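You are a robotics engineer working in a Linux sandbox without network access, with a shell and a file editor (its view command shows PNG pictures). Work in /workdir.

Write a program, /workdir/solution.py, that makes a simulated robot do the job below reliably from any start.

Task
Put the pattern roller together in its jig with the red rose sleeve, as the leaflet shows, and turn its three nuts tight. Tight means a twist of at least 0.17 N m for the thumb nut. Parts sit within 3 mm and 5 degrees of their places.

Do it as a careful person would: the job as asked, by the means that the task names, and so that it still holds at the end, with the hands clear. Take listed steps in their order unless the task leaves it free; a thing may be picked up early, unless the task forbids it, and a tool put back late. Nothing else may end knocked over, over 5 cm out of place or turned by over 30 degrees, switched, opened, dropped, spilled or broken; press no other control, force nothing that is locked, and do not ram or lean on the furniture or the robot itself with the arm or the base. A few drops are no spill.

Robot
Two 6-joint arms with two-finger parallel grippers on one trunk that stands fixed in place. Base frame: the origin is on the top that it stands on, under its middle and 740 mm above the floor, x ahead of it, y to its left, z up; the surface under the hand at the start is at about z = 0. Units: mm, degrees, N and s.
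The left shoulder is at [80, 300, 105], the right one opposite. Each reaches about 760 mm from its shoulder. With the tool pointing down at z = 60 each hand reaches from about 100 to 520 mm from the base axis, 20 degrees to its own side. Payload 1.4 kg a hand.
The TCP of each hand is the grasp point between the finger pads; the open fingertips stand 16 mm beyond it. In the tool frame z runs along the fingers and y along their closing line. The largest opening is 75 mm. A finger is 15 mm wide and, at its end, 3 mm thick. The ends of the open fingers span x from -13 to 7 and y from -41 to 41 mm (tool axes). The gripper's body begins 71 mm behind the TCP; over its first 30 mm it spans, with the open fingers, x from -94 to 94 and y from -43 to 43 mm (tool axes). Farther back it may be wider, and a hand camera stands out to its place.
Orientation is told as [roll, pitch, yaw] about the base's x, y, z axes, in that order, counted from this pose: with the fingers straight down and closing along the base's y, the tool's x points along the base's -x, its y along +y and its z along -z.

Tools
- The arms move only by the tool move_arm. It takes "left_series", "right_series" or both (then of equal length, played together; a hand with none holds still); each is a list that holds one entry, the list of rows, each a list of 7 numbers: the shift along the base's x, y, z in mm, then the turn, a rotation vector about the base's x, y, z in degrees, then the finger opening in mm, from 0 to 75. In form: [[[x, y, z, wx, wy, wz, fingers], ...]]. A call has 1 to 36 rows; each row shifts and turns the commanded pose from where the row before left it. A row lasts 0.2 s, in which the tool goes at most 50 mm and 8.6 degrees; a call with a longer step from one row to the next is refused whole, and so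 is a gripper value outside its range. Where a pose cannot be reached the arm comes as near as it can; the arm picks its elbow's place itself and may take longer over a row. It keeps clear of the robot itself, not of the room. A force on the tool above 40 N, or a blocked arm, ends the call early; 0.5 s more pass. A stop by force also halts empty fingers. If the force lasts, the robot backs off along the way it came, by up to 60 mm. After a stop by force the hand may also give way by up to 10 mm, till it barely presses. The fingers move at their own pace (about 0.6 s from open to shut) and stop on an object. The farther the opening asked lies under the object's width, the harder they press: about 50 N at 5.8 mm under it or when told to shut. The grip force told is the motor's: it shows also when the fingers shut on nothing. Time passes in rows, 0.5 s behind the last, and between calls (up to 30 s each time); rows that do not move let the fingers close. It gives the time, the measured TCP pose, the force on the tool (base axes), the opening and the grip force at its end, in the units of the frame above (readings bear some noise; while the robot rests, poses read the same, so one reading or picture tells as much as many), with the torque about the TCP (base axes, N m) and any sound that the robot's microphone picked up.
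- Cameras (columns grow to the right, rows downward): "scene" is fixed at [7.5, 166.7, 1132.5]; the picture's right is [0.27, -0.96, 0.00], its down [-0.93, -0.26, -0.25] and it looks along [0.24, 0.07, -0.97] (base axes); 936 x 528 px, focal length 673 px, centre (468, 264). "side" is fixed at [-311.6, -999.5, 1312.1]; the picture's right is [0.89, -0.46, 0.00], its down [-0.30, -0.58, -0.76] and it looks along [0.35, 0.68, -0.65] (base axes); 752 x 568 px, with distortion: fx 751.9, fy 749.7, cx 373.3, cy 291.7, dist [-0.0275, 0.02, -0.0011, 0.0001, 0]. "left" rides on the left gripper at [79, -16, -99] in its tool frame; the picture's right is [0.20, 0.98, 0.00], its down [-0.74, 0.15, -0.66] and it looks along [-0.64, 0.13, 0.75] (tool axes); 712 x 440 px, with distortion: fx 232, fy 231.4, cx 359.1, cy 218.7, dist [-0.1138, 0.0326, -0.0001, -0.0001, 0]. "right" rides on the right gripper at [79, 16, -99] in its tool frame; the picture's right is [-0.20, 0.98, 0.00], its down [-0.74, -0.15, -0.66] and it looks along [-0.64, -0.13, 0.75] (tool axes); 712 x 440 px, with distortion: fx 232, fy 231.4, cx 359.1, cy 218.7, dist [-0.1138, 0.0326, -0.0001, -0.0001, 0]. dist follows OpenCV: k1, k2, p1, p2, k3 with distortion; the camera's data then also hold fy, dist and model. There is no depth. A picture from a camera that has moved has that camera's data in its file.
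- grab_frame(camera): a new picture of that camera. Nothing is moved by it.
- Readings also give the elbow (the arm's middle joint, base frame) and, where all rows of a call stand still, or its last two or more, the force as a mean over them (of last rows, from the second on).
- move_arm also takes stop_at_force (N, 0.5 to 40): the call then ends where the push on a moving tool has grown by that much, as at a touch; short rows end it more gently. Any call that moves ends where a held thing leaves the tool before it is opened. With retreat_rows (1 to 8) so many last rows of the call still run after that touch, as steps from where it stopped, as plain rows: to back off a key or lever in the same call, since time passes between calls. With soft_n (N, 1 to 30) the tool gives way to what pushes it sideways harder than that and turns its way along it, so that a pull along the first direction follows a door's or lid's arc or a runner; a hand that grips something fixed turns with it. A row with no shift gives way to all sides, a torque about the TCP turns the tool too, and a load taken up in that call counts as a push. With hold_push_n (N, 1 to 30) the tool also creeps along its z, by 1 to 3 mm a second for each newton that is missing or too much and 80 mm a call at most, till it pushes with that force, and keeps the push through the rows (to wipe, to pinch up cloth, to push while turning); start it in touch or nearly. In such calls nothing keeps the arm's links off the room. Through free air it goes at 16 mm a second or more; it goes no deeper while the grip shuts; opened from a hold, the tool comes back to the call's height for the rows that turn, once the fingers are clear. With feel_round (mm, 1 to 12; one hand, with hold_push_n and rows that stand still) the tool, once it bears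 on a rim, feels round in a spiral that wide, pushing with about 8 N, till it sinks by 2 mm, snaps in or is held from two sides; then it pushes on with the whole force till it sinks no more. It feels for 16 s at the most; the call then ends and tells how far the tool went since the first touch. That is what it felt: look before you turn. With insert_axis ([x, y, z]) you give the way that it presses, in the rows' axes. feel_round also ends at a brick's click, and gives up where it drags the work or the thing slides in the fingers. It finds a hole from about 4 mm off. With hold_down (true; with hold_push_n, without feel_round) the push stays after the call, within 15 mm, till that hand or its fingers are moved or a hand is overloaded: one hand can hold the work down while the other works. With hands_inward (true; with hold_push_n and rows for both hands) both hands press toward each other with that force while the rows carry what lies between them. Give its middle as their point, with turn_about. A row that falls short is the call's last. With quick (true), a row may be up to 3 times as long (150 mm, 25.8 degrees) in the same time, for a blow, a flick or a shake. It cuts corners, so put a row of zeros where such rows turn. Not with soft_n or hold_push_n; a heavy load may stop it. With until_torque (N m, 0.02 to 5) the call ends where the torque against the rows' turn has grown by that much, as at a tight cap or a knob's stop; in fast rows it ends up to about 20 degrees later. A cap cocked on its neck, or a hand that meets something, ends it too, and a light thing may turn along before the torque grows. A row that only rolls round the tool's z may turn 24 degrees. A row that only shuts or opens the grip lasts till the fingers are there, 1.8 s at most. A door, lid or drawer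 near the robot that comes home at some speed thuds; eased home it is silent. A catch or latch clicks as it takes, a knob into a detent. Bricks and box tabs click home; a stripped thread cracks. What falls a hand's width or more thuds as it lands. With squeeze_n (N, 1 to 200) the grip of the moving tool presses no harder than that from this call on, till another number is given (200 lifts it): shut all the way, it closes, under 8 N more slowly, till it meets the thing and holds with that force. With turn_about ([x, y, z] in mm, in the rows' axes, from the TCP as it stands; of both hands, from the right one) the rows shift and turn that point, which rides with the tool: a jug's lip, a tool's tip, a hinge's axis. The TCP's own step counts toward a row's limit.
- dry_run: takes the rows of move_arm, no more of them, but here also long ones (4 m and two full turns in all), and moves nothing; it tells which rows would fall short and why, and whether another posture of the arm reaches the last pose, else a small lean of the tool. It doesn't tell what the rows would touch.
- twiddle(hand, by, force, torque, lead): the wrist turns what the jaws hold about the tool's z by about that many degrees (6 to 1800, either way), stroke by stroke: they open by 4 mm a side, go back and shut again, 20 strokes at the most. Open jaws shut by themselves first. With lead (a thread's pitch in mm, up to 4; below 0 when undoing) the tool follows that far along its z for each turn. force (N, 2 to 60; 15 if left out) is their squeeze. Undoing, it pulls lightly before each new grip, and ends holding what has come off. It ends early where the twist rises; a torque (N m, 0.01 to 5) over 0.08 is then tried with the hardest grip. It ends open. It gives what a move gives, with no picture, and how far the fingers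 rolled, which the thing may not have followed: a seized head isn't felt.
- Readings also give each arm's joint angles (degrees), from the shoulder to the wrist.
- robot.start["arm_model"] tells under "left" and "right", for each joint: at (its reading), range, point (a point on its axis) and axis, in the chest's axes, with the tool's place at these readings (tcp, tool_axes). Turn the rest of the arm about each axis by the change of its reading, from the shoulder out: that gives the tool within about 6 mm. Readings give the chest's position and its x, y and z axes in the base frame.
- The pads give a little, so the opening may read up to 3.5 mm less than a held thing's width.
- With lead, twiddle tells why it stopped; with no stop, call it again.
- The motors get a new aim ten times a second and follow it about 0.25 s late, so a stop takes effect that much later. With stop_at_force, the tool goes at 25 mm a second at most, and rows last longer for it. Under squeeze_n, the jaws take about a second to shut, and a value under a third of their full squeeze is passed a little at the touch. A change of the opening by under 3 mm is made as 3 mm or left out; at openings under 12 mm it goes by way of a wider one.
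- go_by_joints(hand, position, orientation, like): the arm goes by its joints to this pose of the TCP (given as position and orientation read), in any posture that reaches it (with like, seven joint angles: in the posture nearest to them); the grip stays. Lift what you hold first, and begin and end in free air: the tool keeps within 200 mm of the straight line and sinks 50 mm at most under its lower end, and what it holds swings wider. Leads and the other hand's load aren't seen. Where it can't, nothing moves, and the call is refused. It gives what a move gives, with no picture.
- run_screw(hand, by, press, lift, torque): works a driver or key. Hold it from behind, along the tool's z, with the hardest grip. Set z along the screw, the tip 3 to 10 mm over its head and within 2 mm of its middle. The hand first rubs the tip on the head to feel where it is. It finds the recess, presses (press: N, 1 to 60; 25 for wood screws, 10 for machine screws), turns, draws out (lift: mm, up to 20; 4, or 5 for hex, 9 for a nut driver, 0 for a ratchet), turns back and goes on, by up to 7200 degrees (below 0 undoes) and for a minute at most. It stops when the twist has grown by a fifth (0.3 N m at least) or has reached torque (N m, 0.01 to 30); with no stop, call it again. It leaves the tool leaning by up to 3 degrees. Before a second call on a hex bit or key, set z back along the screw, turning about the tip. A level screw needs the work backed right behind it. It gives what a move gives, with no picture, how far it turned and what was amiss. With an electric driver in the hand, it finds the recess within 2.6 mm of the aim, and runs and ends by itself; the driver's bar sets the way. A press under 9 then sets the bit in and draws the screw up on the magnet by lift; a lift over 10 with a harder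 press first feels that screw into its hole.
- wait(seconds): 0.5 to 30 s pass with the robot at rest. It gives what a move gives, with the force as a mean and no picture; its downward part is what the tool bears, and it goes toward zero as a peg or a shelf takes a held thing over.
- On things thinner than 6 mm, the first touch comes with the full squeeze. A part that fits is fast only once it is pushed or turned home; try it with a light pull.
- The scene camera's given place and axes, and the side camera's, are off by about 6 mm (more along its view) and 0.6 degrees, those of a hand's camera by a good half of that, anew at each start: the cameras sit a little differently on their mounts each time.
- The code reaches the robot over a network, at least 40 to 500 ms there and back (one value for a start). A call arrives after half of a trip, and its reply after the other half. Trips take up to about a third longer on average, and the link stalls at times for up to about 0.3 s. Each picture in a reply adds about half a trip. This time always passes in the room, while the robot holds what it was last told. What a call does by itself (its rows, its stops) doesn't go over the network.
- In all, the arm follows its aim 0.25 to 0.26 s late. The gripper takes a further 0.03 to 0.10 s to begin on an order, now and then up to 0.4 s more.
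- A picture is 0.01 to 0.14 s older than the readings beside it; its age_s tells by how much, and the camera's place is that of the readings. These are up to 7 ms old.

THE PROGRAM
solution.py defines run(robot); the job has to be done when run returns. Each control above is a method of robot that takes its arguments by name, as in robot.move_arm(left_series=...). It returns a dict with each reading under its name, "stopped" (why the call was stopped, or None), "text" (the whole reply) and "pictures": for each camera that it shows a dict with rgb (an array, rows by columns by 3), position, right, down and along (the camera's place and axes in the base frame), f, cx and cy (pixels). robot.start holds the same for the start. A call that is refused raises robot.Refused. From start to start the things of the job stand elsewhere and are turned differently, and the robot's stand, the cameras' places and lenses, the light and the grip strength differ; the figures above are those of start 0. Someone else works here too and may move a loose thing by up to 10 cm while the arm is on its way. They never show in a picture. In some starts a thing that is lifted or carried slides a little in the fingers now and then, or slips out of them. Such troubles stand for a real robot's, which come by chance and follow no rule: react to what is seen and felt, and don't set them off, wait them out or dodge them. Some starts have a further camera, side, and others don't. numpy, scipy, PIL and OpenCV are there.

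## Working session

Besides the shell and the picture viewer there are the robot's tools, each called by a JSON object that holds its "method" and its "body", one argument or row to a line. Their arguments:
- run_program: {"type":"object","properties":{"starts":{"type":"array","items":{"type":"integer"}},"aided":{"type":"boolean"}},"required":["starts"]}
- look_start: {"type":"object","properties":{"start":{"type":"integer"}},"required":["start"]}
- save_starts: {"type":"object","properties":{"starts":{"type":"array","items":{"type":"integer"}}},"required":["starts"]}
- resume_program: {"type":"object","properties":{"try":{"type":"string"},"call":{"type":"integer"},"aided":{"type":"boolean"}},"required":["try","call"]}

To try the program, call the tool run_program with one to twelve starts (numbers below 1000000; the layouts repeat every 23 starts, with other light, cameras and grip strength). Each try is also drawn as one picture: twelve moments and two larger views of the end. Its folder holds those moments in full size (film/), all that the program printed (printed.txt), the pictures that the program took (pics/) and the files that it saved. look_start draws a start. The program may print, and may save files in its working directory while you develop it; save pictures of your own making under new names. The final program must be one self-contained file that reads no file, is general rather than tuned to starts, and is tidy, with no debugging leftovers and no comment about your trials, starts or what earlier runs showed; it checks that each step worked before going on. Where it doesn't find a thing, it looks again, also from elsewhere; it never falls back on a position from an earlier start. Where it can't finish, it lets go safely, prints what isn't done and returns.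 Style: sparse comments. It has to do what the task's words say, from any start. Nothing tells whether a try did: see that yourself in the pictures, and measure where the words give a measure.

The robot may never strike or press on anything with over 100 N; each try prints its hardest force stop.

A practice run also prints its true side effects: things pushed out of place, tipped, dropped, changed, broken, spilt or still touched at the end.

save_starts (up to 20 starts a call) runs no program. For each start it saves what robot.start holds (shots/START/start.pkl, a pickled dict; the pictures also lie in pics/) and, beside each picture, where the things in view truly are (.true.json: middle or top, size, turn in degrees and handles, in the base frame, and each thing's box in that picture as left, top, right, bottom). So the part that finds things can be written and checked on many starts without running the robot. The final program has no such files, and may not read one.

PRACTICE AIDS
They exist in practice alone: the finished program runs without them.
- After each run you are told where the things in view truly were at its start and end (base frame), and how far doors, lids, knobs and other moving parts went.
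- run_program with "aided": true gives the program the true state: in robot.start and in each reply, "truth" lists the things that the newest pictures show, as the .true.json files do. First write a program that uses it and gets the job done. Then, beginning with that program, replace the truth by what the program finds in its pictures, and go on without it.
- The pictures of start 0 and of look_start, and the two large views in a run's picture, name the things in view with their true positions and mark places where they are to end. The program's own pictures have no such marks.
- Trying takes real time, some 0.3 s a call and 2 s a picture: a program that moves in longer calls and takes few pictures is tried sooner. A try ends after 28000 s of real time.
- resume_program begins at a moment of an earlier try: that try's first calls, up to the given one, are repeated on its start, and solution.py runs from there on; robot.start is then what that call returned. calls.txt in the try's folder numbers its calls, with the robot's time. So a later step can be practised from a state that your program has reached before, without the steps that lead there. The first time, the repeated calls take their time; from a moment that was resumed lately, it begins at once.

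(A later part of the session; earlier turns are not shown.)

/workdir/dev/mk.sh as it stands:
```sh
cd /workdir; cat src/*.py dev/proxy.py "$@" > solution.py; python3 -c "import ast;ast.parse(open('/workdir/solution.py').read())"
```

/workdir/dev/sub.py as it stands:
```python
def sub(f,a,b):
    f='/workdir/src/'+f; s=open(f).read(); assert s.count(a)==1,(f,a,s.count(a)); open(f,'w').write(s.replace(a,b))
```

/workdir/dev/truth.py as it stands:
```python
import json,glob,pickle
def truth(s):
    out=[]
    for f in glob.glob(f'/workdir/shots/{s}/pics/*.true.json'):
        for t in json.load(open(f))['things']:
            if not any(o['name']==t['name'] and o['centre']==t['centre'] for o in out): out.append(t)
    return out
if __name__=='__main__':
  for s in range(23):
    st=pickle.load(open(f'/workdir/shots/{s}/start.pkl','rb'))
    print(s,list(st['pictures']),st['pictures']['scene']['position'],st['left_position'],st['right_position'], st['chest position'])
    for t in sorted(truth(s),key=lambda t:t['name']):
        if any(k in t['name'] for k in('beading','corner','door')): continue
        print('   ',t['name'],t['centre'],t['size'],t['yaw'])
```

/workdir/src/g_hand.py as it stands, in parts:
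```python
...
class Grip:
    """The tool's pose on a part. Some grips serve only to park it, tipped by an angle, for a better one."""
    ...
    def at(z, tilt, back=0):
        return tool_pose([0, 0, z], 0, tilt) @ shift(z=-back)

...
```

```bash
cd /workdir; cat src/f_arm.py src/f_scout.py src/g_hand.py
```

```text
# ---------------------------------------------------------------- moving the arm

def read_pose(reply):
    R = Rotation.from_euler("xyz", reply["left_orientation"], degrees=True).as_matrix()
    return pose(R @ DOWN, reply["left_position"])


class Arm:
    """The left arm, moved by true poses."""

    def __init__(self, robot, model):
        self.robot, self.model = robot, model
        self.reply, self.reading = robot.start, read_pose(robot.start)
        self.opening, self.verdicts = 75., {}
        self.camera_offset = robot.start["pictures"]["left"]["position"] - (self.reading @ MOUNT)[:3, 3]

    @property
    def q(self):
        return solve_chain(self.reading)

    @property
    def pose(self):
        return self.model.tool(self.q)

    @property
    def width(self):
        return self.reply["left_grip_width"]

    def play(self, steps, **options):
        """Runs the steps; tells why they were stopped, if they were."""
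        rows = [[*map(float, x), float(self.opening)] for x in steps]
        for k in range(0, len(rows), 36):
            try:
                self.reply = self.robot.move_arm(left_series=[rows[k:k + 36]], **options)
            except self.robot.Refused as refusal:
                raise Trouble(f"a move was refused: {refusal}") from None
            self.reading = read_pose(self.reply)
            if self.reply["stopped"]:
                status('    stop', self)  #D
                break
        return self.reply["stopped"]

    def steps(self, curve, pace, turn=7.):
        """Cuts a curve of joint vectors, given over 0 to 1, into rows."""
        count = 1
        for _ in range(20):
            joints = [curve(k) for k in np.linspace(0, 1, count + 1)]
            if min(map(leeway, joints[1:])) < 0:
                raise Trouble("a pose is out of the arm's reach")
            poses = [chain(q)[0] for q in joints]
            rows = np.array([step(a, b) for a, b in zip(poses, poses[1:])])
            excess = max(norm(rows[:, :3]).max() / pace, norm(rows[:, 3:]).max() / turn)
            if excess <= 1:
                return list(rows)
            count = min(max(count + 1, int(count * excess)), 400)
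        raise Trouble("the arm would have to jump")

    def reaches(self, T):
        """Close to its own body, asks the robot whether the arm can go a little beyond this pose."""
        q = self.model.joints(shift(*3 * unit((self.model.shoulder - T[:3, 3]) * [1, 1, 0])) @ T)
        if q is None or own_gap(q) > 10:
            return True
        key = tuple(q.round())
        if key not in self.verdicts:
            poses = [chain(joints)[0] for joints in np.linspace(self.q, q, 10)]
            rows = [[*map(float, step(a, b)), 40.] for a, b in zip(poses, poses[1:])]
            self.verdicts[key] = f" {len(rows)} (" not in self.robot.dry_run(left_series=[rows])["text"]
        return self.verdicts[key]

    def glide(self, goal, pace=15., **options):
        """Goes in a straight line."""
        start, whole = self.pose, step(self.pose, goal)
        return self.play(self.steps(lambda k: self.model.joints(stepped(start, k * whole)), pace), **options)

    def settle(self, goal, within=.3):
        """Takes out what the soft joints leave of a move."""
        for _ in range(4):
            miss = step(self.pose, goal)
            if max(norm(miss[:3]), norm(miss[3:])) < within or self.glide(goal):
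                break

    def probe(self, goal, pace, force):
        """Goes down till something is in the way; tells by how much it stopped short."""
        short = np.inf
        for _ in range(4):
            if not self.glide(goal, pace, stop_at_force=force):
                return 0.
            before, short = short, self.pose[2, 3] - goal[2, 3]
            if short < 2 or short > before - 1:
                break
        return short

    def lift(self, height):
        T = raised(self.pose, height)
        self.glide(self.model.within_reach(T, T[:3, 3]) @ T, 8)

    def swing(self, route):
        """Goes through some joint vectors."""
        rows = []
        for a, b in zip([self.q, *route], route):
            rows += self.steps(lambda k: a + k * (b - a), 24.) + [np.zeros(6)]
        if self.play(rows):
            raise Trouble("the arm was stopped on its way")

    def travel(self, space, goal):
        if leeway(goal) < 0:
            raise Trouble("a pose is out of the arm's reach")
        self.swing(space.route(self.q, goal))

    def fingers(self, opening, **options):
        self.opening = opening
        self.play([np.zeros(6)] * 2, **options)

    def look(self):
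        picture = self.robot.grab_frame(camera="left")["pictures"]["left"]
        self.reading = shift(*-self.camera_offset) @ given_pose(picture) @ inverse(MOUNT)
        T = self.pose
        view = View(picture, T @ self.model.mount)
        body = np.array(list(product((-94, 8), (-60, 60), (-62, -95))))
        fingers = [finger(round(self.width), side) for side in (1, -1)]
        view.hidden = view.cover([apply(T, points) for points in [body, *fingers]], 5)
        return view


# ---------------------------------------------------------------- looking round

class Scout:
    """Finds the jig, learns the arm's errors from it, and surveys the table."""

    def __init__(self, robot):
        self.model = ArmModel(np.eye(4))
        self.arm = Arm(robot, self.model)
        self.things, self.rest = [], []
        self.lens, self.lookouts = None, []
        self.chance = np.random.default_rng(1)

    def orient(self):
        arm, model = self.arm, self.model
        x, y, z = arm.pose[:3, 3]
        arm.glide(tool_pose([x, y, max(z, 150)], bearing(-arm.pose[:, 0]), 6))
        arm.glide(tool_pose([x, y, 235], bearing([x, y] - SHOULDER[:2]), 27))
        for heading, reach in ((5, 200), (-20, 200), (30, 200), (5, 260), (45, 230)):
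            arm.swing([model.joints(tool_pose(SHOULDER + rot("z", heading) @ [reach, 0, 125], heading, 18))])
            self.lens = arm.look()
            place = find_jig(self.lens)
            if place is not None:
                model.given_frame = shift(*-place)
                model.set(model.x)
                return
        raise Trouble("can't find the jig")

    def overhead(self):
        return Space(self.model, [leaflet(self.things)], 75, floor=TIPS)

    def find_lookouts(self):
        """Postures high over all the parts, from which the hand's camera looks at the table."""
        above = self.overhead()
        postures = self.chance.uniform([-95, -25, 60, 62, 60, -112], [80, 30, 115, 86, 120, 112], (5000, 6))
        self.lookouts = np.array([q for q in postures if above.clearance(q) > 25])

    def sees(self, q, points):
        self.lens.camera = self.model.tool(q) @ self.model.mount
        return self.lens.quality(points)

    def tour(self, postures, span=0):
        """Takes a picture from each posture; with a span, each one also teaches the arm's model."""
        views, postures = [], list(postures)
        while postures:
            q = postures.pop(int(norm((np.array(postures) - self.arm.q) * SWAY).argmin()))
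            self.arm.travel(self.overhead(), q)
            views.append(self.arm.look())
            if span:
                found = locate_camera(views[-1], span if len(self.model.sightings) < 3 else 3)
                say('cal', found.count, round(found.share, 2), step(np.eye(4), self.arm.pose @ self.model.mount @ inverse(views[-1].camera)))  #D
                if found.share > .6 and found.count > 150:
                    self.model.learn(self.arm.q, views[-1].camera, found.information)
                else:
                    views.pop()
        return views

    def calibrate(self):
        self.find_lookouts()
        marks = np.array([*product((-50, 50), (-115, 115), [BED]), *product([0], RODS, [TIPS])])
        postures = np.array([q for q in self.lookouts if self.sees(q, marks).min() > .05])
        if len(postures) < 10:
            raise Trouble("can't get the jig into view")
        views, chosen = [], [norm((postures - self.arm.q) * SWAY).argmin()]
        for count in (9, 4, 4):
            for _ in range(count):
                chosen.append(norm((postures[:, None] - postures[chosen]) * SWAY).min(1).argmax())
            views += self.tour(postures[chosen[-count - (not views):]], 8)
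            if len(views) >= 8:
                say('views', len(self.lookouts), len(postures), self.model.x)  #D
                return views
        raise Trouble("can't make out the jig")

    def look_round(self, views):
        """Adds views till all of the work area is well seen from several sides."""
        points = np.vstack([grid(*WORK_AREA, 40).reshape(-1, 3) + z * UP for z in (0, 90)])
        points = points[distances(packed(robot_solids(self.model.frame)), points) > 30]
        seen = np.zeros(len(points)) + sum(view.quality(points) for view in views)
        postures, chosen = self.chance.permutation(self.lookouts)[:700], []
        quality = np.array([self.sees(q, points) for q in postures])
        for _ in range(8):
            gains = (np.exp(-seen) - np.exp(-seen - quality)).mean(1)
            if gains.max() < .012 and len(chosen) >= 4:
                break
            chosen.append(postures[gains.argmax()])
            seen += quality[gains.argmax()]
            quality[norm((postures - chosen[-1]) * SWAY) < 30] = 0
        return [*views, *self.tour(chosen)]

    def survey(self, views=(), hoped=None):
        """Finds all loose parts anew. A part that is hoped to be on the frame is looked for there first."""
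        for _ in range(2):
            views = self.look_round(views)
            survey, kinds = Survey(views, self.things), list(KIT)
            if hoped and survey.rated(hoped)[1] > .55:
                survey.things.append(hoped)
            for thing in survey.things:
                kinds.remove(thing.kind)
            if set(survey.find(kinds)) <= {SPARE}:
                break
        self.things = survey.things
        say('survey', len(views), *(f'{t.kind.name.split()[1][:2]}{t.middle.round()}/{lean(t.pose):.0f}' for t in self.things))  #D
        for thing in self.things:
            if thing.kind is PLATE and abs(thing.pose[2, 3] - REST_HEIGHT) < 6:
                self.rest = [solid(thing.pose @ shift(y=y), (30, 6), -REST_HEIGHT, 0) for y in (45, -45)]


# ---------------------------------------------------------------- taking and setting parts

@dataclass
class Grip:
    """The tool's pose on a part. Some grips serve only to park it, tipped by an angle, for a better one."""
    pose: np.ndarray
    cost: float = 0.
    park: float = None


def grips(kind):
    """The arm lifts a tall part over the rods only with the fingers tilted outward."""
    def at(z, tilt, back=0):
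        return tool_pose([0, 0, z], 0, tilt) @ shift(z=-back)

    if kind is PLATE:
        return [Grip(shift(y=y) @ spin(side) @ at(z, tilt), (tilt + z) / 4) for y in (-15, -20, -25)
                for z, tilt in ((6, 0), (10, 0), (8, 8), (18, 0), (18, 8)) for side in (90, -90)]
    if kind is NUT:
        tilts = (-45, -37, -30, -22, -12, 20, 28, 35, 45)
        centred = ([Grip(at(19, tilt), tilt / 3) for tilt in (0, 6, 12)]
                   + [Grip(at(10.5, tilt, 10), 9 + abs(tilt) / 15, 0) for tilt in tilts]
                   + [Grip(at(8.5, side * tilt, 13), 14, 90 if tilt < 145 else 180)
                      for tilt in range(60, 181, 15) for side in (1, -1)])
        return ([Grip(shift(x) @ grip.pose, grip.cost + abs(x) / 2, grip.park)
                 for grip in centred for x in (0, 3.5, -3.5)]
                + [Grip(shift(-5.5 * np.sign(tilt)) @ at(12, tilt, 11), 16, 0) for tilt in tilts])
    heights = [kind.height - depth for depth in ((38, 22) if kind is HANDLE else (14, 6))]
    return ([Grip(at(z, tilt), (tilt - 20) / 8 + k) for k, z in enumerate(heights) for tilt in (20, 26, 32, 38)]
            + [Grip(at(heights[0], tilt), 10, 0) for tilt in (8, -5, -20, 46, 54)]
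            + [Grip(at(z, tilt, 6), 11 + z / 50, 0) for z in (58, 76) for tilt in (60, 50, -60)])


def turns(kind, pitch):
    """The turns that leave a part as it is."""
    flips = [np.eye(4)] + kind.reversible * [pose(DOWN, kind.height * UP)]
    return [flip @ spin(angle) for flip in flips for angle in range(0, 1 if kind is PLATE else 360, pitch)]


def descents(poses, rise, slant=0.):
    """Tool poses from the work upward, for those poses at which the fingers point down and close level."""
    return [[shift(*z * (UP + slant * (T[2, 0] > .3) * (T[:3, 2] / T[2, 2] - UP))) @ T
             for z in np.linspace(0, rise(T), 4)] for T in poses if abs(T[2, 1]) < .08 and T[2, 2] < -.4]


def ways_to_take(thing, grip):
    top, small = thing.points[:, 2].max(), thing.kind is NUT
    return descents([thing.pose @ turn @ grip for turn in turns(thing.kind, 5 if small else 10)],
                    lambda T: top - T[2, 3] + 42, .8 * small)


def ways_to_seat(kind, grip, seat, over):
    return descents([seat @ turn @ grip for turn in turns(kind, 5)], lambda T: TIPS + over - seat[2, 3])


class Handler(Scout):
    """Picks parts up, keeps track of how they lie in the fingers, and lets them go."""

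    def __init__(self, robot):
        super().__init__(robot)
        self.held, self.hold = None, None
        self.way_out, self.tried = None, []

    def space(self, opening=None, without=None):
        """With no opening given: for the hand as it is, with its load."""
        others = [thing for thing in self.things if thing not in (self.held, without)]
        solids = [leaflet(self.things), *self.rest, *(s for thing in others for s in thing.solids())]
        if self.held and not opening:
            return Space(self.model, solids, self.arm.width, apply(self.hold, surface(self.held.kind)))
        return Space(self.model, solids, opening or self.arm.width)

    def go(self, T):
        self.arm.travel(self.space(), self.model.joints(T))
        self.arm.settle(T, .8)
        if norm(step(self.arm.pose, T)) > 6:
            raise Trouble("the arm stopped short")

    def best(self, space, paths, enough):
        """The path that is roomiest, least twisted and hasn't failed before, with its cost."""
        def awkward(T):
            q = self.model.joints(T)
            if leeway(q) < 1:
                return np.inf
            return abs(q[5]) / 80 + abs(q[4] - 90) / 40 + 3 * sum(norm(step(T, old)) < 12 for old in self.tried)

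        choice = np.inf, None
        for cost, path in sorted(((awkward(path[0]), path) for path in paths), key=lambda pair: pair[0]):
            if cost >= choice[0]:
                break
            needed = max(.3, enough + cost - choice[0])
            room = space.along(path, needed)
            cost += max(enough - room, 0) + 6 * max(3 - room, 0)
            if room > needed and cost < choice[0] and all(map(self.arm.reaches, path)):
                choice = cost, path
        return choice

    def ways_to_park(self, thing, grip, tip):
        spots = grid((-220, 130), (-300, 330), 25).reshape(-1, 3)
        spots = spots[np.abs(norm((spots - self.model.shoulder)[:, :2]) - 320) < 85]
        spots = spots[np.argsort(-distances(self.space(75, thing).solids, spots + 10 * UP))[[0, 2, 5, 10, 20]]]
        top = apply(resting(thing.kind, tip), surface(thing.kind))[:, 2].max()
        return descents([shift(*spot) @ spin(yaw) @ resting(thing.kind, tip) @ spin(turn) @ grip for spot in spots
                         for yaw in range(0, 360, 20) for turn in (0, 180)[:1 + (tip > 0)]], lambda T: top - T[2, 3] + 30)

    def plan(self, thing, seat):
        """The best grip, opening and way down that serve both to take the part and to put it away."""
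        kind, least, choice = thing.kind, np.inf, None
        putting = self.space(kind.width + 7, thing)
        for grip in sorted(grips(kind), key=lambda grip: grip.cost):
            if grip.cost > least - 1:
                break
            for spare in (16, 8):
                cost, path = self.best(self.space(kind.width + spare), ways_to_take(thing, grip.pose), spare / 2 - .5)
                cost += grip.cost + (16 - spare) / 2
                if cost < least:
                    cost += self.best(putting, ways_to_seat(kind, grip.pose, seat, 10) if grip.park is None
                                      else self.ways_to_park(thing, grip.pose, grip.park), 6)[0]
                if cost < least:
                    least, choice = cost, (grip, kind.width + spare, path)
        return least, choice

    def check(self, thing, view):
        """Is the part where it was, and are its tall neighbours? Tells where it is to the millimetre."""
        found = (refit_any_way if thing.kind is NUT else refit)(thing, view, view.mask(thing, self.things))
        say('  check', found.count, found.total, round(found.share, 2), step(thing.pose, found.pose), self.true(thing))  #D
        if found.share < .6 - .05 * len(self.tried) or found.count < 16:
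            raise Trouble(f"the {thing.kind.name} is not where it was")
        for other in self.things:
            if other is not thing and not other.mounted and other.middle[2] > 40 and len(self.tried) < 2 \
                    and norm(other.middle - thing.middle) < 180:
                seen = refit(other, view, view.mask(other, self.things))
                say('    next', other.kind.name, seen.count, seen.total)  #D
                if seen.total > 60 and seen.share < .3:
                    raise Trouble(f"the {other.kind.name} is not where it was")
        return found.pose

    def take(self, thing, grip, opening, path):
        """Takes the part, unless it turns out to lie another way than the grip was chosen for."""
        arm = self.arm
        say('take', thing.kind.name, thing.pose[:3, 3], 'grip', grip.pose[:3, 3], round(180 - lean(grip.pose)), grip.park, opening, self.model.joints(path[0]), '#', arm.robot.n, 't', arm.reply['time'])  #D
        self.tried.append(path[0])
        thing.pose = path[0] @ inverse(grip.pose)
        arm.fingers(opening)
        self.go(path[-1])
        thing.pose = self.check(thing, arm.look())
        goal = thing.pose @ grip.pose
        if norm(step(path[0], goal)[3:]) > 14:
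            return
        self.way_out = shift(*(path[-1] - path[0])[:3, 3]) @ goal
        arm.settle(self.way_out, .8)
        if arm.probe(goal, 8, 12) > 3:
            raise Trouble(f"the hand met something by the {thing.kind.name}")
        arm.settle(goal, .5)
        arm.fingers(0, squeeze_n=thing.kind.squeeze)
        self.held, self.hold = thing, inverse(arm.pose) @ thing.pose
        self.weigh_up()
        self.back_out()
        self.weigh_up()

    def back_out(self):
        way_out, self.way_out = self.way_out, None
        if way_out is not None:
            self.arm.glide(way_out, 8)

    def gripping(self, kind):
        return -8 < self.arm.width - kind.width < 3

    def weigh_up(self):
        """Measures how the part lies in the fingers, where it may have slid or swivelled; gives the view."""
        held, view, tool = self.held, self.arm.look(), self.arm.pose
        if not self.gripping(held.kind):
            raise Trouble(f"the {held.kind.name} is not in the fingers")
        held.pose = tool @ self.hold
        outline, hidden = outline_of(held.kind), view.mask(held, self.things)
        slips = sorted(product(range(-10, 11, 2), [0], range(-10, 21, 2), [0], range(-20, 21, 4), [0.]), key=norm)
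        slipped = likeliest(view, outline, [tool @ nudge(np.array(x)) @ self.hold for x in slips], hidden)
        fits = [fit([view], outline, lambda x: tool @ nudge(x) @ inverse(tool) @ T, [2, 1.5, 2, 1, 2, 1],
                    (6, 4, 3, 2, 2), [hidden]) for T in (held.pose, slipped)]
        found = fits[fits[1].share > fits[0].share + .08]
        say('  hold', found.count, np.array([f.share for f in fits]) * 100 // 1, step(self.hold, inverse(tool) @ found.pose), 'mid', apply(found.pose, [0, 0, held.kind.height / 2]), round(lean(found.pose), 1), 'w', self.arm.width, self.true(held))  #D
        if found.share > .45 and found.count > 12:
            held.pose, self.hold = found.pose, inverse(tool) @ found.pose
        return view

    def let_go(self):
        arm, thing = self.arm, self.held
        arm.fingers(min(thing.kind.width + 7, 75))
        self.held, self.way_out = None, None
        arm.lift(thing.points[:, 2].max() - arm.pose[2, 3] + 36)

    def park(self, tip=0):
        """Sets the part down on a free spot."""
        arm, thing = self.arm, self.held
        path = self.best(self.space(thing.kind.width + 7), self.ways_to_park(thing, inverse(self.hold), tip), 10)[1]
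        if path is None:
            raise Trouble(f"no room to put the {thing.kind.name} down")
        place = path[0] @ self.hold
        say(' park', place[:3, 3], tip, self.model.joints(path[0]))  #D
        self.go(raised(path[0], 24))
        self.weigh_up()
        self.way_out = raised(place, 24) @ inverse(self.hold)
        arm.settle(self.way_out, .5)
        arm.probe(raised(self.way_out, -26), 3, 5)
        thing.pose = stepped(place, np.r_[((arm.pose @ self.hold) - place)[:2, 3], 0, 0, 0, 0])
        self.let_go()
        self.tried = []

    def fetch(self, kind, seat):
        """Takes a part of this kind in a grip that can seat it, parking it on the way if need be."""
        things = [thing for thing in self.things if thing.kind is kind and not thing.mounted]
        if not things:
            raise Trouble(f"can't find the {kind.name}")
        for _ in range(8):
            (_, choice), thing = min(((self.plan(thing, seat), thing) for thing in things), key=lambda pair: pair[0][0])
            if choice is None:
                break
            self.take(thing, *choice)
            if self.held and choice[0].park is None:
                return
            if self.held:
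                self.park(choice[0].park)
            things = [thing]
        raise Trouble(f"no way to grip the {kind.name}")
```

```bash
cd /workdir; cat src/g_wind.py src/h_job.py; cat dev/proxy.py; cat dev/p3.py; cat dev/sub.py; cat dev/o.sh
```

```text
# ---------------------------------------------------------------- turning a nut

NUT_PERCH, NUT_GRIP = 132.5, 148.
TIGHT = .23


class Winder:
    """Turns a nut about its stud, stroke by stroke. Headings count from straight out from the shoulder."""

    def __init__(self, arm, space, seat):
        self.arm, self.model = arm, arm.model
        self.centre = np.r_[seat[:2, 3], seat[2, 3] + NUT_GRIP - PLATE_TOP]
        self.out, self.swing = bearing(self.centre - self.model.shoulder), np.eye(4)
        self.swing = max((self.model.within_reach(self.tool(heading, 2), self.centre - 10 * UP)
                          for heading in range(-110, 111, 55)), key=lean)
        self.first, self.last = (max(takewhile(lambda h: self.free(space, h), range(0, 130 * way, 2 * way)),
                                     key=abs, default=0) for way in (1, -1))
        say(' wind', self.first, self.last, round(lean(self.swing), 1))  #D
        if self.first - self.last < 90:
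            raise Trouble("no room to turn the thumb nut")

    def tool(self, heading, rise=0.):
        return self.swing @ tool_pose(self.centre + rise * UP, self.out + heading, 0)

    def free(self, space, heading):
        q = self.model.joints(self.tool(heading))
        return space.clearance(q) > 1 and abs(q[5]) < HIGHEST[5] - 4

    def turn(self, goal, lead=0., rate=8.3, **options):
        """Turns the hand to this heading, sinking by the lead with each full turn."""
        start = wrap(bearing(self.arm.pose[:, 1]) - 90 - self.out)
        off = step(self.tool(start), self.arm.pose)

        def curve(k):
            turned = k * (goal - start)
            return self.model.joints(stepped(self.tool(start + turned, lead * turned / 360), (1 - k) * off))

        return self.arm.play(self.arm.steps(curve, 20, rate), **options)

    def grip(self, heading, squeeze):
        self.arm.settle(self.tool(heading), .6)
        self.arm.fingers(0, squeeze_n=squeeze)
        if abs(self.arm.width - NUT.width + 1) > 3.5:
            raise Trouble("the thumb nut is not in the fingers")

    def twist(self, heading):
        self.turn(heading)
        return self.arm.reply["left_moment"][2]

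    def pull_up(self):
        """Tightens by small steps with a hard grip. Tells whether the twist rose enough over the joints' drag."""
        start = (self.first + self.last) / 2 + 20
        self.turn(start + 12, rate=16, quick=True)
        self.arm.settle(self.tool(start + 12), .6)
        drags = [self.twist(start + k) for k in (9, 6, 3, 0)]
        self.arm.fingers(0, squeeze_n=200)
        twists = []
        for heading in start - 2.5 * np.arange(1, 13):
            twists.append(self.twist(heading) - np.mean(drags[1:]))
            if len(twists) > 2 and np.mean(twists[-3:]) > TIGHT:
                break
        say('  pull', (np.array(drags) * 100).round(), (np.array(twists) * 100).round(), self.arm.reply['left_finger_force'], self.true())  #D
        held = abs(self.arm.width - NUT.width + 1) < 3.5
        self.arm.fingers(44)
        return held and np.mean(twists[-3:]) > TIGHT - .02

    def run_down(self):
        """The light grip slips before it can harm the thread."""
        if self.arm.probe(self.tool(0), 6, 12) > 3:
            raise Trouble("the hand met something by the thumb nut")
        turned, needed = 0, 360 * (NUT_PERCH - PLATE_TOP) / PITCH
        for _ in range(int(2 * needed / (self.first - self.last))):
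            self.turn(self.first, rate=16, quick=True)
            self.grip(self.first, 18)
            stopped = self.turn(self.last, PITCH, until_torque=.12)
            turned += self.first - wrap(bearing(self.arm.pose[:, 1]) - 90 - self.out)
            say('  stroke', round(turned), bool(stopped), self.arm.reply['left_moment'][2], self.arm.reply['left_wrist_force'], self.arm.reply['left_finger_force'], self.true())  #D
            self.arm.fingers(44)
            if (stopped or turned > needed) and self.pull_up():
                return
        raise Trouble("the thumb nut doesn't get tight")


# ---------------------------------------------------------------- the assembly

# In the leaflet's order: each part, its seat, and the heights at which its bore has taken rod or core.
STEPS = ([(CORE, shift(0, RODS[0], BED), (123, 110)), (SLEEVE, shift(0, RODS[0], BED + FLANGE), (121, 108)),
          (FOAM, shift(0, RODS[1], BED), (123, 110)), (HANDLE, shift(0, RODS[2], BED), (123, 110)),
          (PLATE, shift(z=SHOULDERS), (131,))]
         + [(NUT, shift(0, y, NUT_PERCH), ()) for y in RODS])


class Job(Handler):

    def __init__(self, robot):
        super().__init__(robot)
        self.heading, self.setbacks = 0., 0
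        self.undone = [f"{kind.name} on the frame" for kind, _, _ in STEPS] + ["thumb nut tight"] * len(RODS)

    def sight(self, view, seat):
        """Where the view shows a seat to be; the frame has play, and the arm's model its errors."""
        spot = np.r_[seat[:2, 3], TIPS]
        if any(thing.mounted and thing.kind is PLATE for thing in self.things):
            outline, spread = top_outline, [2, 2, 1.5, .5, .5, 1]
            hidden = view.cover([thing.points for thing in self.things if thing.middle[2] > PLATE_TOP])
        else:
            outline, spread = jig_outline, [1.5, 1.5, .8, .25, .25, .5]
            hidden = view.cover([thing.points for thing in self.things])
        found = fit([view], outline, lambda x: shift(*spot) @ nudge(x) @ shift(*-spot), spread,
                    (7, 5, 3, 2, 2), [hidden])
        say('  frame', found.count, round(found.share, 2), step(shift(*spot), found.pose @ shift(*spot)))  #D
        if found.share < .5:
            return seat
        return shift(*apply(found.pose, spot) - spot) @ seat @ spin(bearing(found.pose[:, 0]))

    def aim(self, seat, height):
        """The tool's pose that holds the part upright over its seat, with its foot at this height."""
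        foot = shift(seat[0, 3], seat[1, 3], height)
        turn = bearing(seat[:, 0]) if self.held.kind is PLATE else self.heading - bearing(inverse(self.hold)[:, 1])
        return foot @ spin(turn) @ inverse(self.hold)

    def line_up(self, seat):
        """Brings the part just over the rod's tip; tells where the seat is seen."""
        kind = self.held.kind
        path = self.best(self.space(kind.width + 7), ways_to_seat(kind, inverse(self.hold), seat, 5), 6)[1]
        if path is None:
            raise Trouble(f"the {kind.name} can't be seated as it is held")
        self.heading = bearing(path[0][:, 1])
        say(' present', self.model.joints(path[-1]), round(self.space(kind.width + 7).along(path), 1), '#', self.arm.robot.n)  #D
        over = self.aim(seat, TIPS + 20)
        self.go(self.model.within_reach(over, (over @ self.hold)[:3, 3]) @ over)
        for _ in range(4):
            seen = self.sight(self.weigh_up(), seat)
            self.way_out = self.aim(seen, TIPS + 4)
            miss = step(self.arm.pose, self.way_out)
            self.arm.settle(self.way_out)
            if norm(miss[:3]) < 1.5 and norm(miss[3:]) < 1:
                break
        return seen

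    def thread(self, seat, heights):
        """Lowers the part over its rod, feeling for the bore where it catches."""
        arm, held = self.arm, self.held
        for height in (*heights, seat[2, 3] - .5):
            for attempt in range(4):
                if attempt > 1:
                    arm.play([np.zeros(6)] * 3, hold_push_n=8, feel_round=1 + attempt, insert_axis=[0, 0, -1])
                    status('  feel', arm)  #D
                elif held.pose[2, 3] > height:
                    arm.probe(self.aim(seat, height), 3, 7)
                self.weigh_up()
                if held.pose[2, 3] < height + 3.5:
                    break
            else:
                raise Trouble(f"the {held.kind.name} doesn't go down")
            if held.pose[2, 3] < SHOULDERS - 4:
                seat = shift(*held.pose[:2, 3], seat[2, 3])

    def perch(self, seat):
        """Lowers the nut onto its stud, trying round about till it drops over the tip."""
        offsets = [(0, 0)] + [(r * cos(a), r * sin(a)) for r in (1.4, 2.6) for a in range(0, 360, 60)]
        for x, y in offsets:
            self.arm.settle(self.aim(shift(x, y) @ seat, TIPS + 2.5))
            self.arm.probe(self.aim(shift(x, y) @ seat, seat[2, 3] - 2), 2, 5)
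            say('  perch', (self.arm.pose @ self.hold)[:3, 3])  #D
            if (self.arm.pose @ self.hold)[2, 3] < seat[2, 3] + 3.5:
                self.weigh_up()
                if self.held.pose[2, 3] < seat[2, 3] + 3.5:
                    return
        raise Trouble("the thumb nut doesn't find its stud")

    def free_nuts(self):
        """Moves those nuts aside that the finished roller would hem in."""
        seat = STEPS[-1][1]
        for nut in [thing for thing in self.things if thing.kind is NUT]:
            things = self.things
            self.things = [nut] + [Thing(kind, T) for kind, T, _ in STEPS if kind is not NUT]
            later = self.plan(nut, seat)[0]
            self.things = things
            now, choice = self.plan(nut, seat) if later > 18 else (later, None)
            if now < later - 6:
                self.take(nut, *choice)
            if self.held:
                self.park(choice[0].park or 0)

    def mount(self, part, heights):
        """The part tells which kind is to go where."""
        if part in self.things:
            return
        if not self.held:
            if part.kind is not NUT and self.setbacks < 3:
                self.free_nuts()
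            self.fetch(part.kind, part.pose)
        seen, held = self.line_up(part.pose), self.held
        if part.kind is NUT:
            self.perch(seen)
        else:
            self.thread(seen, heights)
        self.let_go()
        view, held.pose = self.arm.look(), part.pose
        found = refit(held, view, view.mask(held, self.things), 3)
        say(' placed', found.count, found.total, round(found.share, 2), step(part.pose, found.pose), self.true(held), '#', self.arm.robot.n, 't', self.arm.reply['time'])  #D
        if found.share < .45 or norm(step(part.pose, found.pose)[:3]) > 5:
            raise Trouble(f"the {part.kind.name} is not seen in its place")
        self.things[self.things.index(held)] = part

    def tighten(self, nut):
        arm, model = self.arm, self.model
        seat = shift(*nut.pose[:2, 3], PLATE_TOP)
        arm.fingers(44)
        over = tool_pose(apply(seat, [0, 0, 55]), bearing(seat[:3, 3] - model.shoulder), 0)
        self.go(model.within_reach(over, over[:3, 3]) @ over)
        winder = Winder(arm, self.space(44, nut), self.sight(arm.look(), seat))
        self.way_out = arm.pose
        winder.run_down()
        self.back_out()
        view, nut.pose = arm.look(), seat
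        outline, hidden, seen = outline_of(NUT), view.mask(nut, self.things), self.sight(view, seat)
        T = likeliest(view, outline, [raised(seen, z) for z in np.arange(0, 8, .5)], hidden)
        say(' tight', T[2, 3] - seen[2, 3], self.true(nut), '#', arm.robot.n, 't', arm.reply['time'])  #D
        if T[2, 3] > seen[2, 3] + 2.5:
            raise Trouble("the thumb nut binds above the plate")

    def retire(self):
        """Takes the empty hand up and away."""
        nearest = self.lookouts[norm((self.lookouts - self.arm.q) * SWAY).argmin()]
        self.arm.travel(self.space(), nearest)

    def recover(self, part):
        """Gets clear of what went wrong, and finds out how things stand."""
        if self.held and self.gripping(self.held.kind):
            self.back_out()
            self.weigh_up()
            if self.setbacks % 2 and self.held.kind is part.kind and lean(self.held.pose) < 45:
                return
            self.park()
        else:
            self.arm.fingers(min(max(self.arm.width + 8, self.arm.opening), 75))
            self.held = None
            self.back_out()
        self.retire()
        self.arm.fingers(75)
        self.survey(hoped=None if part in self.things else part)

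    def persist(self, action, part, *details):
        self.tried = []
        for self.setbacks in range(8):
            try:
                if self.setbacks:
                    self.recover(part)
                action(part, *details)
                return
            except Trouble as trouble:
                last = trouble
                say('TROUBLE', trouble, '#', self.arm.robot.n, 't', self.arm.reply['time'], self.true(part))  #D
        raise last

    def assemble(self):
        self.orient()
        self.survey(self.calibrate())
        for kind, seat, heights in STEPS:
            part = Thing(kind, seat, True)
            self.persist(self.mount, part, heights)
            self.undone.pop(0)
            self.mark()  #D
        for nut in [thing for thing in self.things if thing.kind is NUT]:
            self.persist(self.tighten, nut)
            self.undone.pop(0)
            self.mark()  #D

    def finish(self):
        """Puts down what the hand still holds, and takes the hand away."""
        if self.held and self.gripping(self.held.kind):
            self.back_out()
            self.park()
        self.held = None
        self.arm.fingers(min(max(self.arm.width + 8, self.arm.opening), 75))
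        self.back_out()
        if len(self.lookouts):
            self.retire()


def run(robot):
    job = Job(robot)
    for stage in (job.assemble, job.finish):
        try:
            stage()
        except Trouble as trouble:
            print(f"Stopped: {trouble}.")
    print("Not done: " + ", ".join(job.undone) + "." if job.undone else "The roller is together and its nuts are tight.")
import pickle, time, os
np.set_printoptions(precision=1, suppress=True, linewidth=200)
LOG = []
T0 = time.time()
def say(*a):
    with open('out.txt', 'a') as f: print(*a, file=f)
class Proxy:
    def __init__(s, robot):
        s.r = robot; s.start = robot.start; s.Refused = robot.Refused; s.n = 0; s.truth = robot.start.get('truth'); s.tag = ''
        LOG.append(dict(robot.start, call='start', n=0))
    def __getattr__(s, name):
        def call(**kw):
            o = getattr(s.r, name)(**kw); s.n += 1
            LOG.append(dict(o, call=name, kw=kw, n=s.n, tag=s.tag, real=time.time() - T0))
            if 'truth' in o: s.truth = o['truth']
            return o
        return call
def save(**state):
    pickle.dump(LOG, open('log.pkl', 'wb')); pickle.dump(state, open('state.pkl', 'wb'))
def extra(o): return [l for l in o['text'].split('\n') if not l.startswith(('left joints', 'left_', 'right_', 'chest', 'time'))]
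def status(tag, arm):
    o = arm.reply
    say(tag, '#', arm.robot.n, 't', o['time'], 'real', round(time.time() - T0), 'p', arm.pose[:3, 3], 'F', o['left_wrist_force'], 'M', o['left_moment'], 'w', o['left_grip_width'], o['left_finger_force'], (o['stopped'] or '')[:75])

import signal, threading, faulthandler
class Overtime(BaseException): pass
def watchdog(seconds):
    def ring(*a): raise Overtime()
    try:
        signal.signal(signal.SIGALRM, ring); signal.alarm(seconds)
    except Exception as e: say('no alarm', e)
    t = threading.Timer(seconds + 40, lambda: os._exit(3)); t.daemon = True; t.start()
exec(open('/workdir/dev/p2.py').read().split("if __name__=='__main__':")[0])
for n in map(int,sys.argv[2:]):
    j=job(n); out=[]; t0=time.time(); rng=np.random.default_rng(n+100*int(sys.argv[1])); x=j.model.x.copy(); x[:6]=rng.normal(0,1.8,6); j.model.set(x); asked=set()
    def reaches(T):
        q=j.model.joints(shift(*3 * unit((j.model.shoulder - T[:3, 3]) * [1, 1, 0])) @ T)
        if q is None or own_gap(q)>10: return True
        asked.add(tuple(q.round())); return own_gap(q)>1
    j.arm.reaches=reaches
    for kind,seat,_ in STEPS:
        if kind is not NUT:
            def take(t,g,w,path): out.append(f"[early t{tiltof(g,NUT)} {j.space(w).along(path):.0f}]"); j.held=t; j.hold=inverse(g.pose)
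            def park(tip): j.held.pose=j.best(j.space(31),j.ways_to_park(j.held,inverse(j.hold),tip),10)[1][0]@j.hold; j.held=None
            j.take,j.park=take,park; j.free_nuts()
        t,o=chainplan(j,kind,seat,[t for t in j.things if t.kind is kind and not t.mounted]); out.append(o)
        t.pose,t.mounted=seat,True
    print(n,' | '.join(out),'dry',len(asked),'cpu',round(time.time()-t0),flush=True)
def sub(f,a,b):
    f='/workdir/src/'+f; s=open(f).read(); assert s.count(a)==1,(f,a,s.count(a)); open(f,'w').write(s.replace(a,b))
grep -v '^cal\|^views\|^   spots\|^   hue\|^   rated\|^   holes\|^ jig' /workdir/runs/$1/out.txt | sed 's/array//g; s/  */ /g; s/\[ /[/g; s/ \]/]/g; s/\. / /g; s/\.\]/]/g; s/ real [0-9]* p/ p/; s/ M \[[^]]*\]//; s/ (left hand)//; s/stopped in //; s/the force on the tool changed.*/force/; s/the torque grew.*/torque/' | cut -c1-${2:-150}
```

```bash
cd /workdir; cat dev/p2.py; cat dev/lay.py; cat dev/fake.py | head -60; ls runs | tail -5
```

```text
exec(open('/workdir/dev/lay.py').read().split("if __name__")[0])
for _f in sorted(glob.glob('/workdir/src/[g-h]_*.py')): exec(compile(open(_f).read(), _f, 'exec'))
import time
from fake import Fake
say=lambda *a:0
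def job(n):
    jig,things=layout(n); j=Job(Fake(n)); j.model.given_frame=shift(*-jig); j.model.set(j.model.x); j.things=things
    p=[t for t in things if t.kind is PLATE][0]; j.rest=[solid(p.pose @ shift(y=y), (30, 6), -REST_HEIGHT, 0) for y in (45, -45)]
    return j
def tiltof(g,kind): return round(bearing([-g.pose[2,2], g.pose[0,2] if kind is not PLATE else abs(g.pose[1,2])]))
def chainplan(j,kind,seat,things):
    out=[]
    for _ in range(3):
        (c,ch),t=min(((j.plan(t,seat),t) for t in things),key=lambda p:p[0][0])
        if ch is None: out.append('!!!'); break
        g,w,path=ch; r=j.space(w).along(path); out.append(f"t{tiltof(g,kind)}h{g.pose[2,3]:.0f}"+('n' if w-kind.width<16 else '')+f":{r:.0f}")
        if g.park is None:
            c,p=j.best(j.space(kind.width+7,t),ways_to_seat(kind,g.pose,seat,10),6); out[-1]+=f"/{j.space(kind.width+7,t).along(p):.0f}"; break
        c,p=j.best(j.space(kind.width+7,t),j.ways_to_park(t,g.pose,g.park),10); t.pose=p[0]@inverse(g.pose); things=[t]; out[-1]+=f"P{t.middle[:2].round().astype(int)}"
    return t,' '.join(out)
if __name__=='__main__':
  for n in (map(int,sys.argv[1:]) if len(sys.argv)>1 else range(23)):
    j=job(n); out=[]; t0=time.time()
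    for kind,seat,_ in STEPS:
        if kind is not NUT:
            def take(t,g,w,path): out.append(f"[early t{tiltof(g,NUT)} {j.space(w).along(path):.0f}]"); j.held=t; j.hold=inverse(g.pose)
            def park(tip): j.held.pose=j.best(j.space(31),j.ways_to_park(j.held,inverse(j.hold),tip),10)[1][0]@j.hold; j.held=None
            j.take,j.park=take,park; j.free_nuts()
        t,o=chainplan(j,kind,seat,[t for t in j.things if t.kind is kind and not t.mounted]); out.append(o)
        t.pose,t.mounted=seat,True
    for t in j.things:
        if t.kind is NUT:
            w=Winder(j.arm,j.space(44,t),shift(*t.pose[:2,3],PLATE_TOP)); out.append(f'{w.first-w.last}~{lean(w.swing):.0f}')
    print(n,' | '.join(out),round(time.time()-t0),flush=True)
exec(open('/workdir/dev/L.py').read())
def layout(n):
    T=truth(n); jig=np.array([t for t in T if t['name']=='roller frame'][0]['centre'][:2]+[0.])
    things=[]
    for t in T:
        if t['name'] in KINDS:
            k=KINDS[t['name']]; c=np.array(t['centre'])-jig
            if k is PLATE: P=pose(rot('z',t['yaw']+90),[c[0],c[1],14])
            elif t['tilt']>45: P=pose(rot('z',t['yaw']),[c[0],c[1],0])@resting(k,90)
            else: P=shift(c[0],c[1])
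            things.append(Thing(k,P))
    if not any(t.kind is SPARE for t in things): things.append(Thing(SPARE,shift(70,270)))
    return jig,things
if __name__=='__main__':
  for n in range(23):
    jig,things=layout(n); sh=SHOULDER-jig
    print(n,jig[:2].astype(int),' '.join(f"{t.kind.name.split()[1][:2] if t.kind is not SPARE else 'SP'}({t.middle[0]:.0f},{t.middle[1]:.0f}|{norm((t.middle-sh)[:2]):.0f})"+('L' if abs(t.pose[2,2])<.5 else '') for t in sorted(things,key=lambda t:t.kind.name)))
"""Kinematic stand-in for the robot (no pictures worth anything), to catch bugs and endless loops offline."""
import pickle, sys, json, numpy as np, faulthandler
sys.path.insert(0, '/workdir/dev')
from truth import truth
from scipy.spatial.transform import Rotation as R
class Fake:
    class Refused(Exception): pass
    def __init__(s, n):
        s.start = pickle.load(open(f'/workdir/shots/{n}/start.pkl', 'rb')); s.start['truth'] = s.truth = truth(n); s.start['text'] = ''; s.start.setdefault('stopped', None)
        s.p = np.array(s.start['left_position']); s.R = R.from_euler('xyz', s.start['left_orientation'], degrees=True); s.w = 75; s.t = 0
        pic = s.start['pictures']['left']; s.m = {k: s.R.inv().apply(pic[k] - (s.p if k == 'position' else 0)) for k in ('position', 'right', 'down', 'along')}
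    def move_arm(s, left_series, **kw):
        assert 1 <= len(left_series[0]) <= 36
        for r in left_series[0]:
            assert np.linalg.norm(r[:3]) <= 50 and np.linalg.norm(r[3:6]) <= 8.6
            s.p = s.p + r[:3]; s.R = R.from_rotvec(r[3:6], degrees=True) * s.R; s.w = max(r[6], 30); s.t += .2
        return dict(s.start, left_position=s.p, left_orientation=s.R.as_euler('xyz', degrees=True), left_grip_width=s.w, time=s.t, pictures={})
    def dry_run(s, **kw): return dict(text="")
    def grab_frame(s, camera):
        pic = dict(s.start['pictures'][camera])
        if camera == 'left': pic.update({k: s.R.apply(v) + (s.p if k == 'position' else 0) for k, v in s.m.items()})
        return dict(pictures={camera: pic}, truth=s.truth)
if __name__ == '__main__':
    faulthandler.dump_traceback_later(int(sys.argv[2]), exit=True)
    g = {'__name__': 'solution'}; import types; m = types.ModuleType('solution'); sys.modules['solution'] = m
    exec(compile(open('/workdir/solution.py').read(), 'solution.py', 'exec'), m.__dict__); m.run(Fake(int(sys.argv[1])))
019_start38
019_start45
020_start0
020_start1
020_start6
```

```bash
cd /workdir/dev; python3 - <<'E'
from sub import sub
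sub('g_hand.py','''            + [Grip(at(z, tilt, 6), 11 + z / 50, 0) for z in (58, 76) for tilt in (60, 50, -60)])
''','''            + [Grip(at(kind.height - 6, tilt, back), 12 + back / 3, 0) for tilt in (8, 20) for back in (0, 6)]
            + [Grip(at(z, tilt, 6), 11 + z / 50, 0) for z in (58, 76) for tilt in (60, 50, -60)]
            + [Grip(at(58, tilt, 10), 15, 0) for tilt in (60, -60)]
            + [Grip(at(z, tilt, 10), 19, 90) for z in (45, 58) for tilt in (72, -72, 90, -90)])
''')
E
cd /workdir; (timeout 280 python3 dev/p3.py 3 2 21 > /tmp/p3a.txt 2>&1 &); timeout 280 python3 dev/p3.py 2 2 21 > /tmp/p3b.txt 2>&1; sleep 20; cat /tmp/p3a.txt /tmp/p3b.txt
```

```text
2 t20h86:8/7 | t20h81:8/9 | t26h86:8/6 | t-72h61:7P[-195  225] t-60h61:7P[-220  150] t20h64:8/13 | t0h6:8/7 | t0h19:8/8 | t0h19:8/9 | !!! dry 3 cpu 37
21 t20h86:8/11 | t8h89:8P[-70 275] t26h81:8/8 | t26h94:8/6 | t20h64:8/13 | t0h6:7/8 | t6h19:7/8 | t6h19:7/8 | t6h19:7/8 dry 14 cpu 9
2 t20h86:8/7 | t20h81:8/9 | t26h86:8/6 | t-60h63:8P[-195  125] t20h64:8/13 | t0h6:8/7 | t0h19:8/9 | t0h19:8/9 | !!! dry 13 cpu 38
21 t20h86:8/11 | t20h81:8/9 | t26h86:8/7 | t20h64:8/13 | t0h6:7/8 | t0h19:8/9 | t0h19:8/8 | t0h19:8/9 dry 2 cpu 2
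```

```bash
cd /workdir; sed -i 's/^LIMIT = .*/LIMIT = 2300/' dev/w0.py; sh dev/mk.sh dev/w0.py; python3 -m pyflakes solution.py 2>/dev/null | head; mkdir -p /tmp/fk; cd /tmp/fk; timeout 100 python3 /workdir/dev/fake.py 0 90; cat out.txt | tail -5; cp -r /workdir/src /workdir/dev/src_021
```

```text
Stopped: can't find the jig.
Not done: wooden core on the frame, rose sleeve on the frame, foam roller on the frame, wooden handle on the frame, side plate on the frame, thumb nut on the frame, thumb nut on the frame, thumb nut on the frame, thumb nut tight, thumb nut tight, thumb nut tight.
 jig [318. 496.  17.] 35 0.06 [320.6 498.8   1.9]
 jig [198. 494.  17.] 68 0.12 [207.3 494.8  -2.6]
 jig [196. 448.  17.] 41 0.12 [195.7 437.1  -3.7]
 jig [140. 504.  17.] 49 0.1 [145.  502.5  -3.6]
END ['wooden core on the frame', 'rose sleeve on the frame', 'foam roller on the frame', 'wooden handle on the frame', 'side plate on the frame', 'thumb nut on the frame', 'thumb nut on the frame', 'thumb nut on the frame', 'thumb nut tight', 'thumb nut tight', 'thumb nut tight'] 9.399999999999999 2
```

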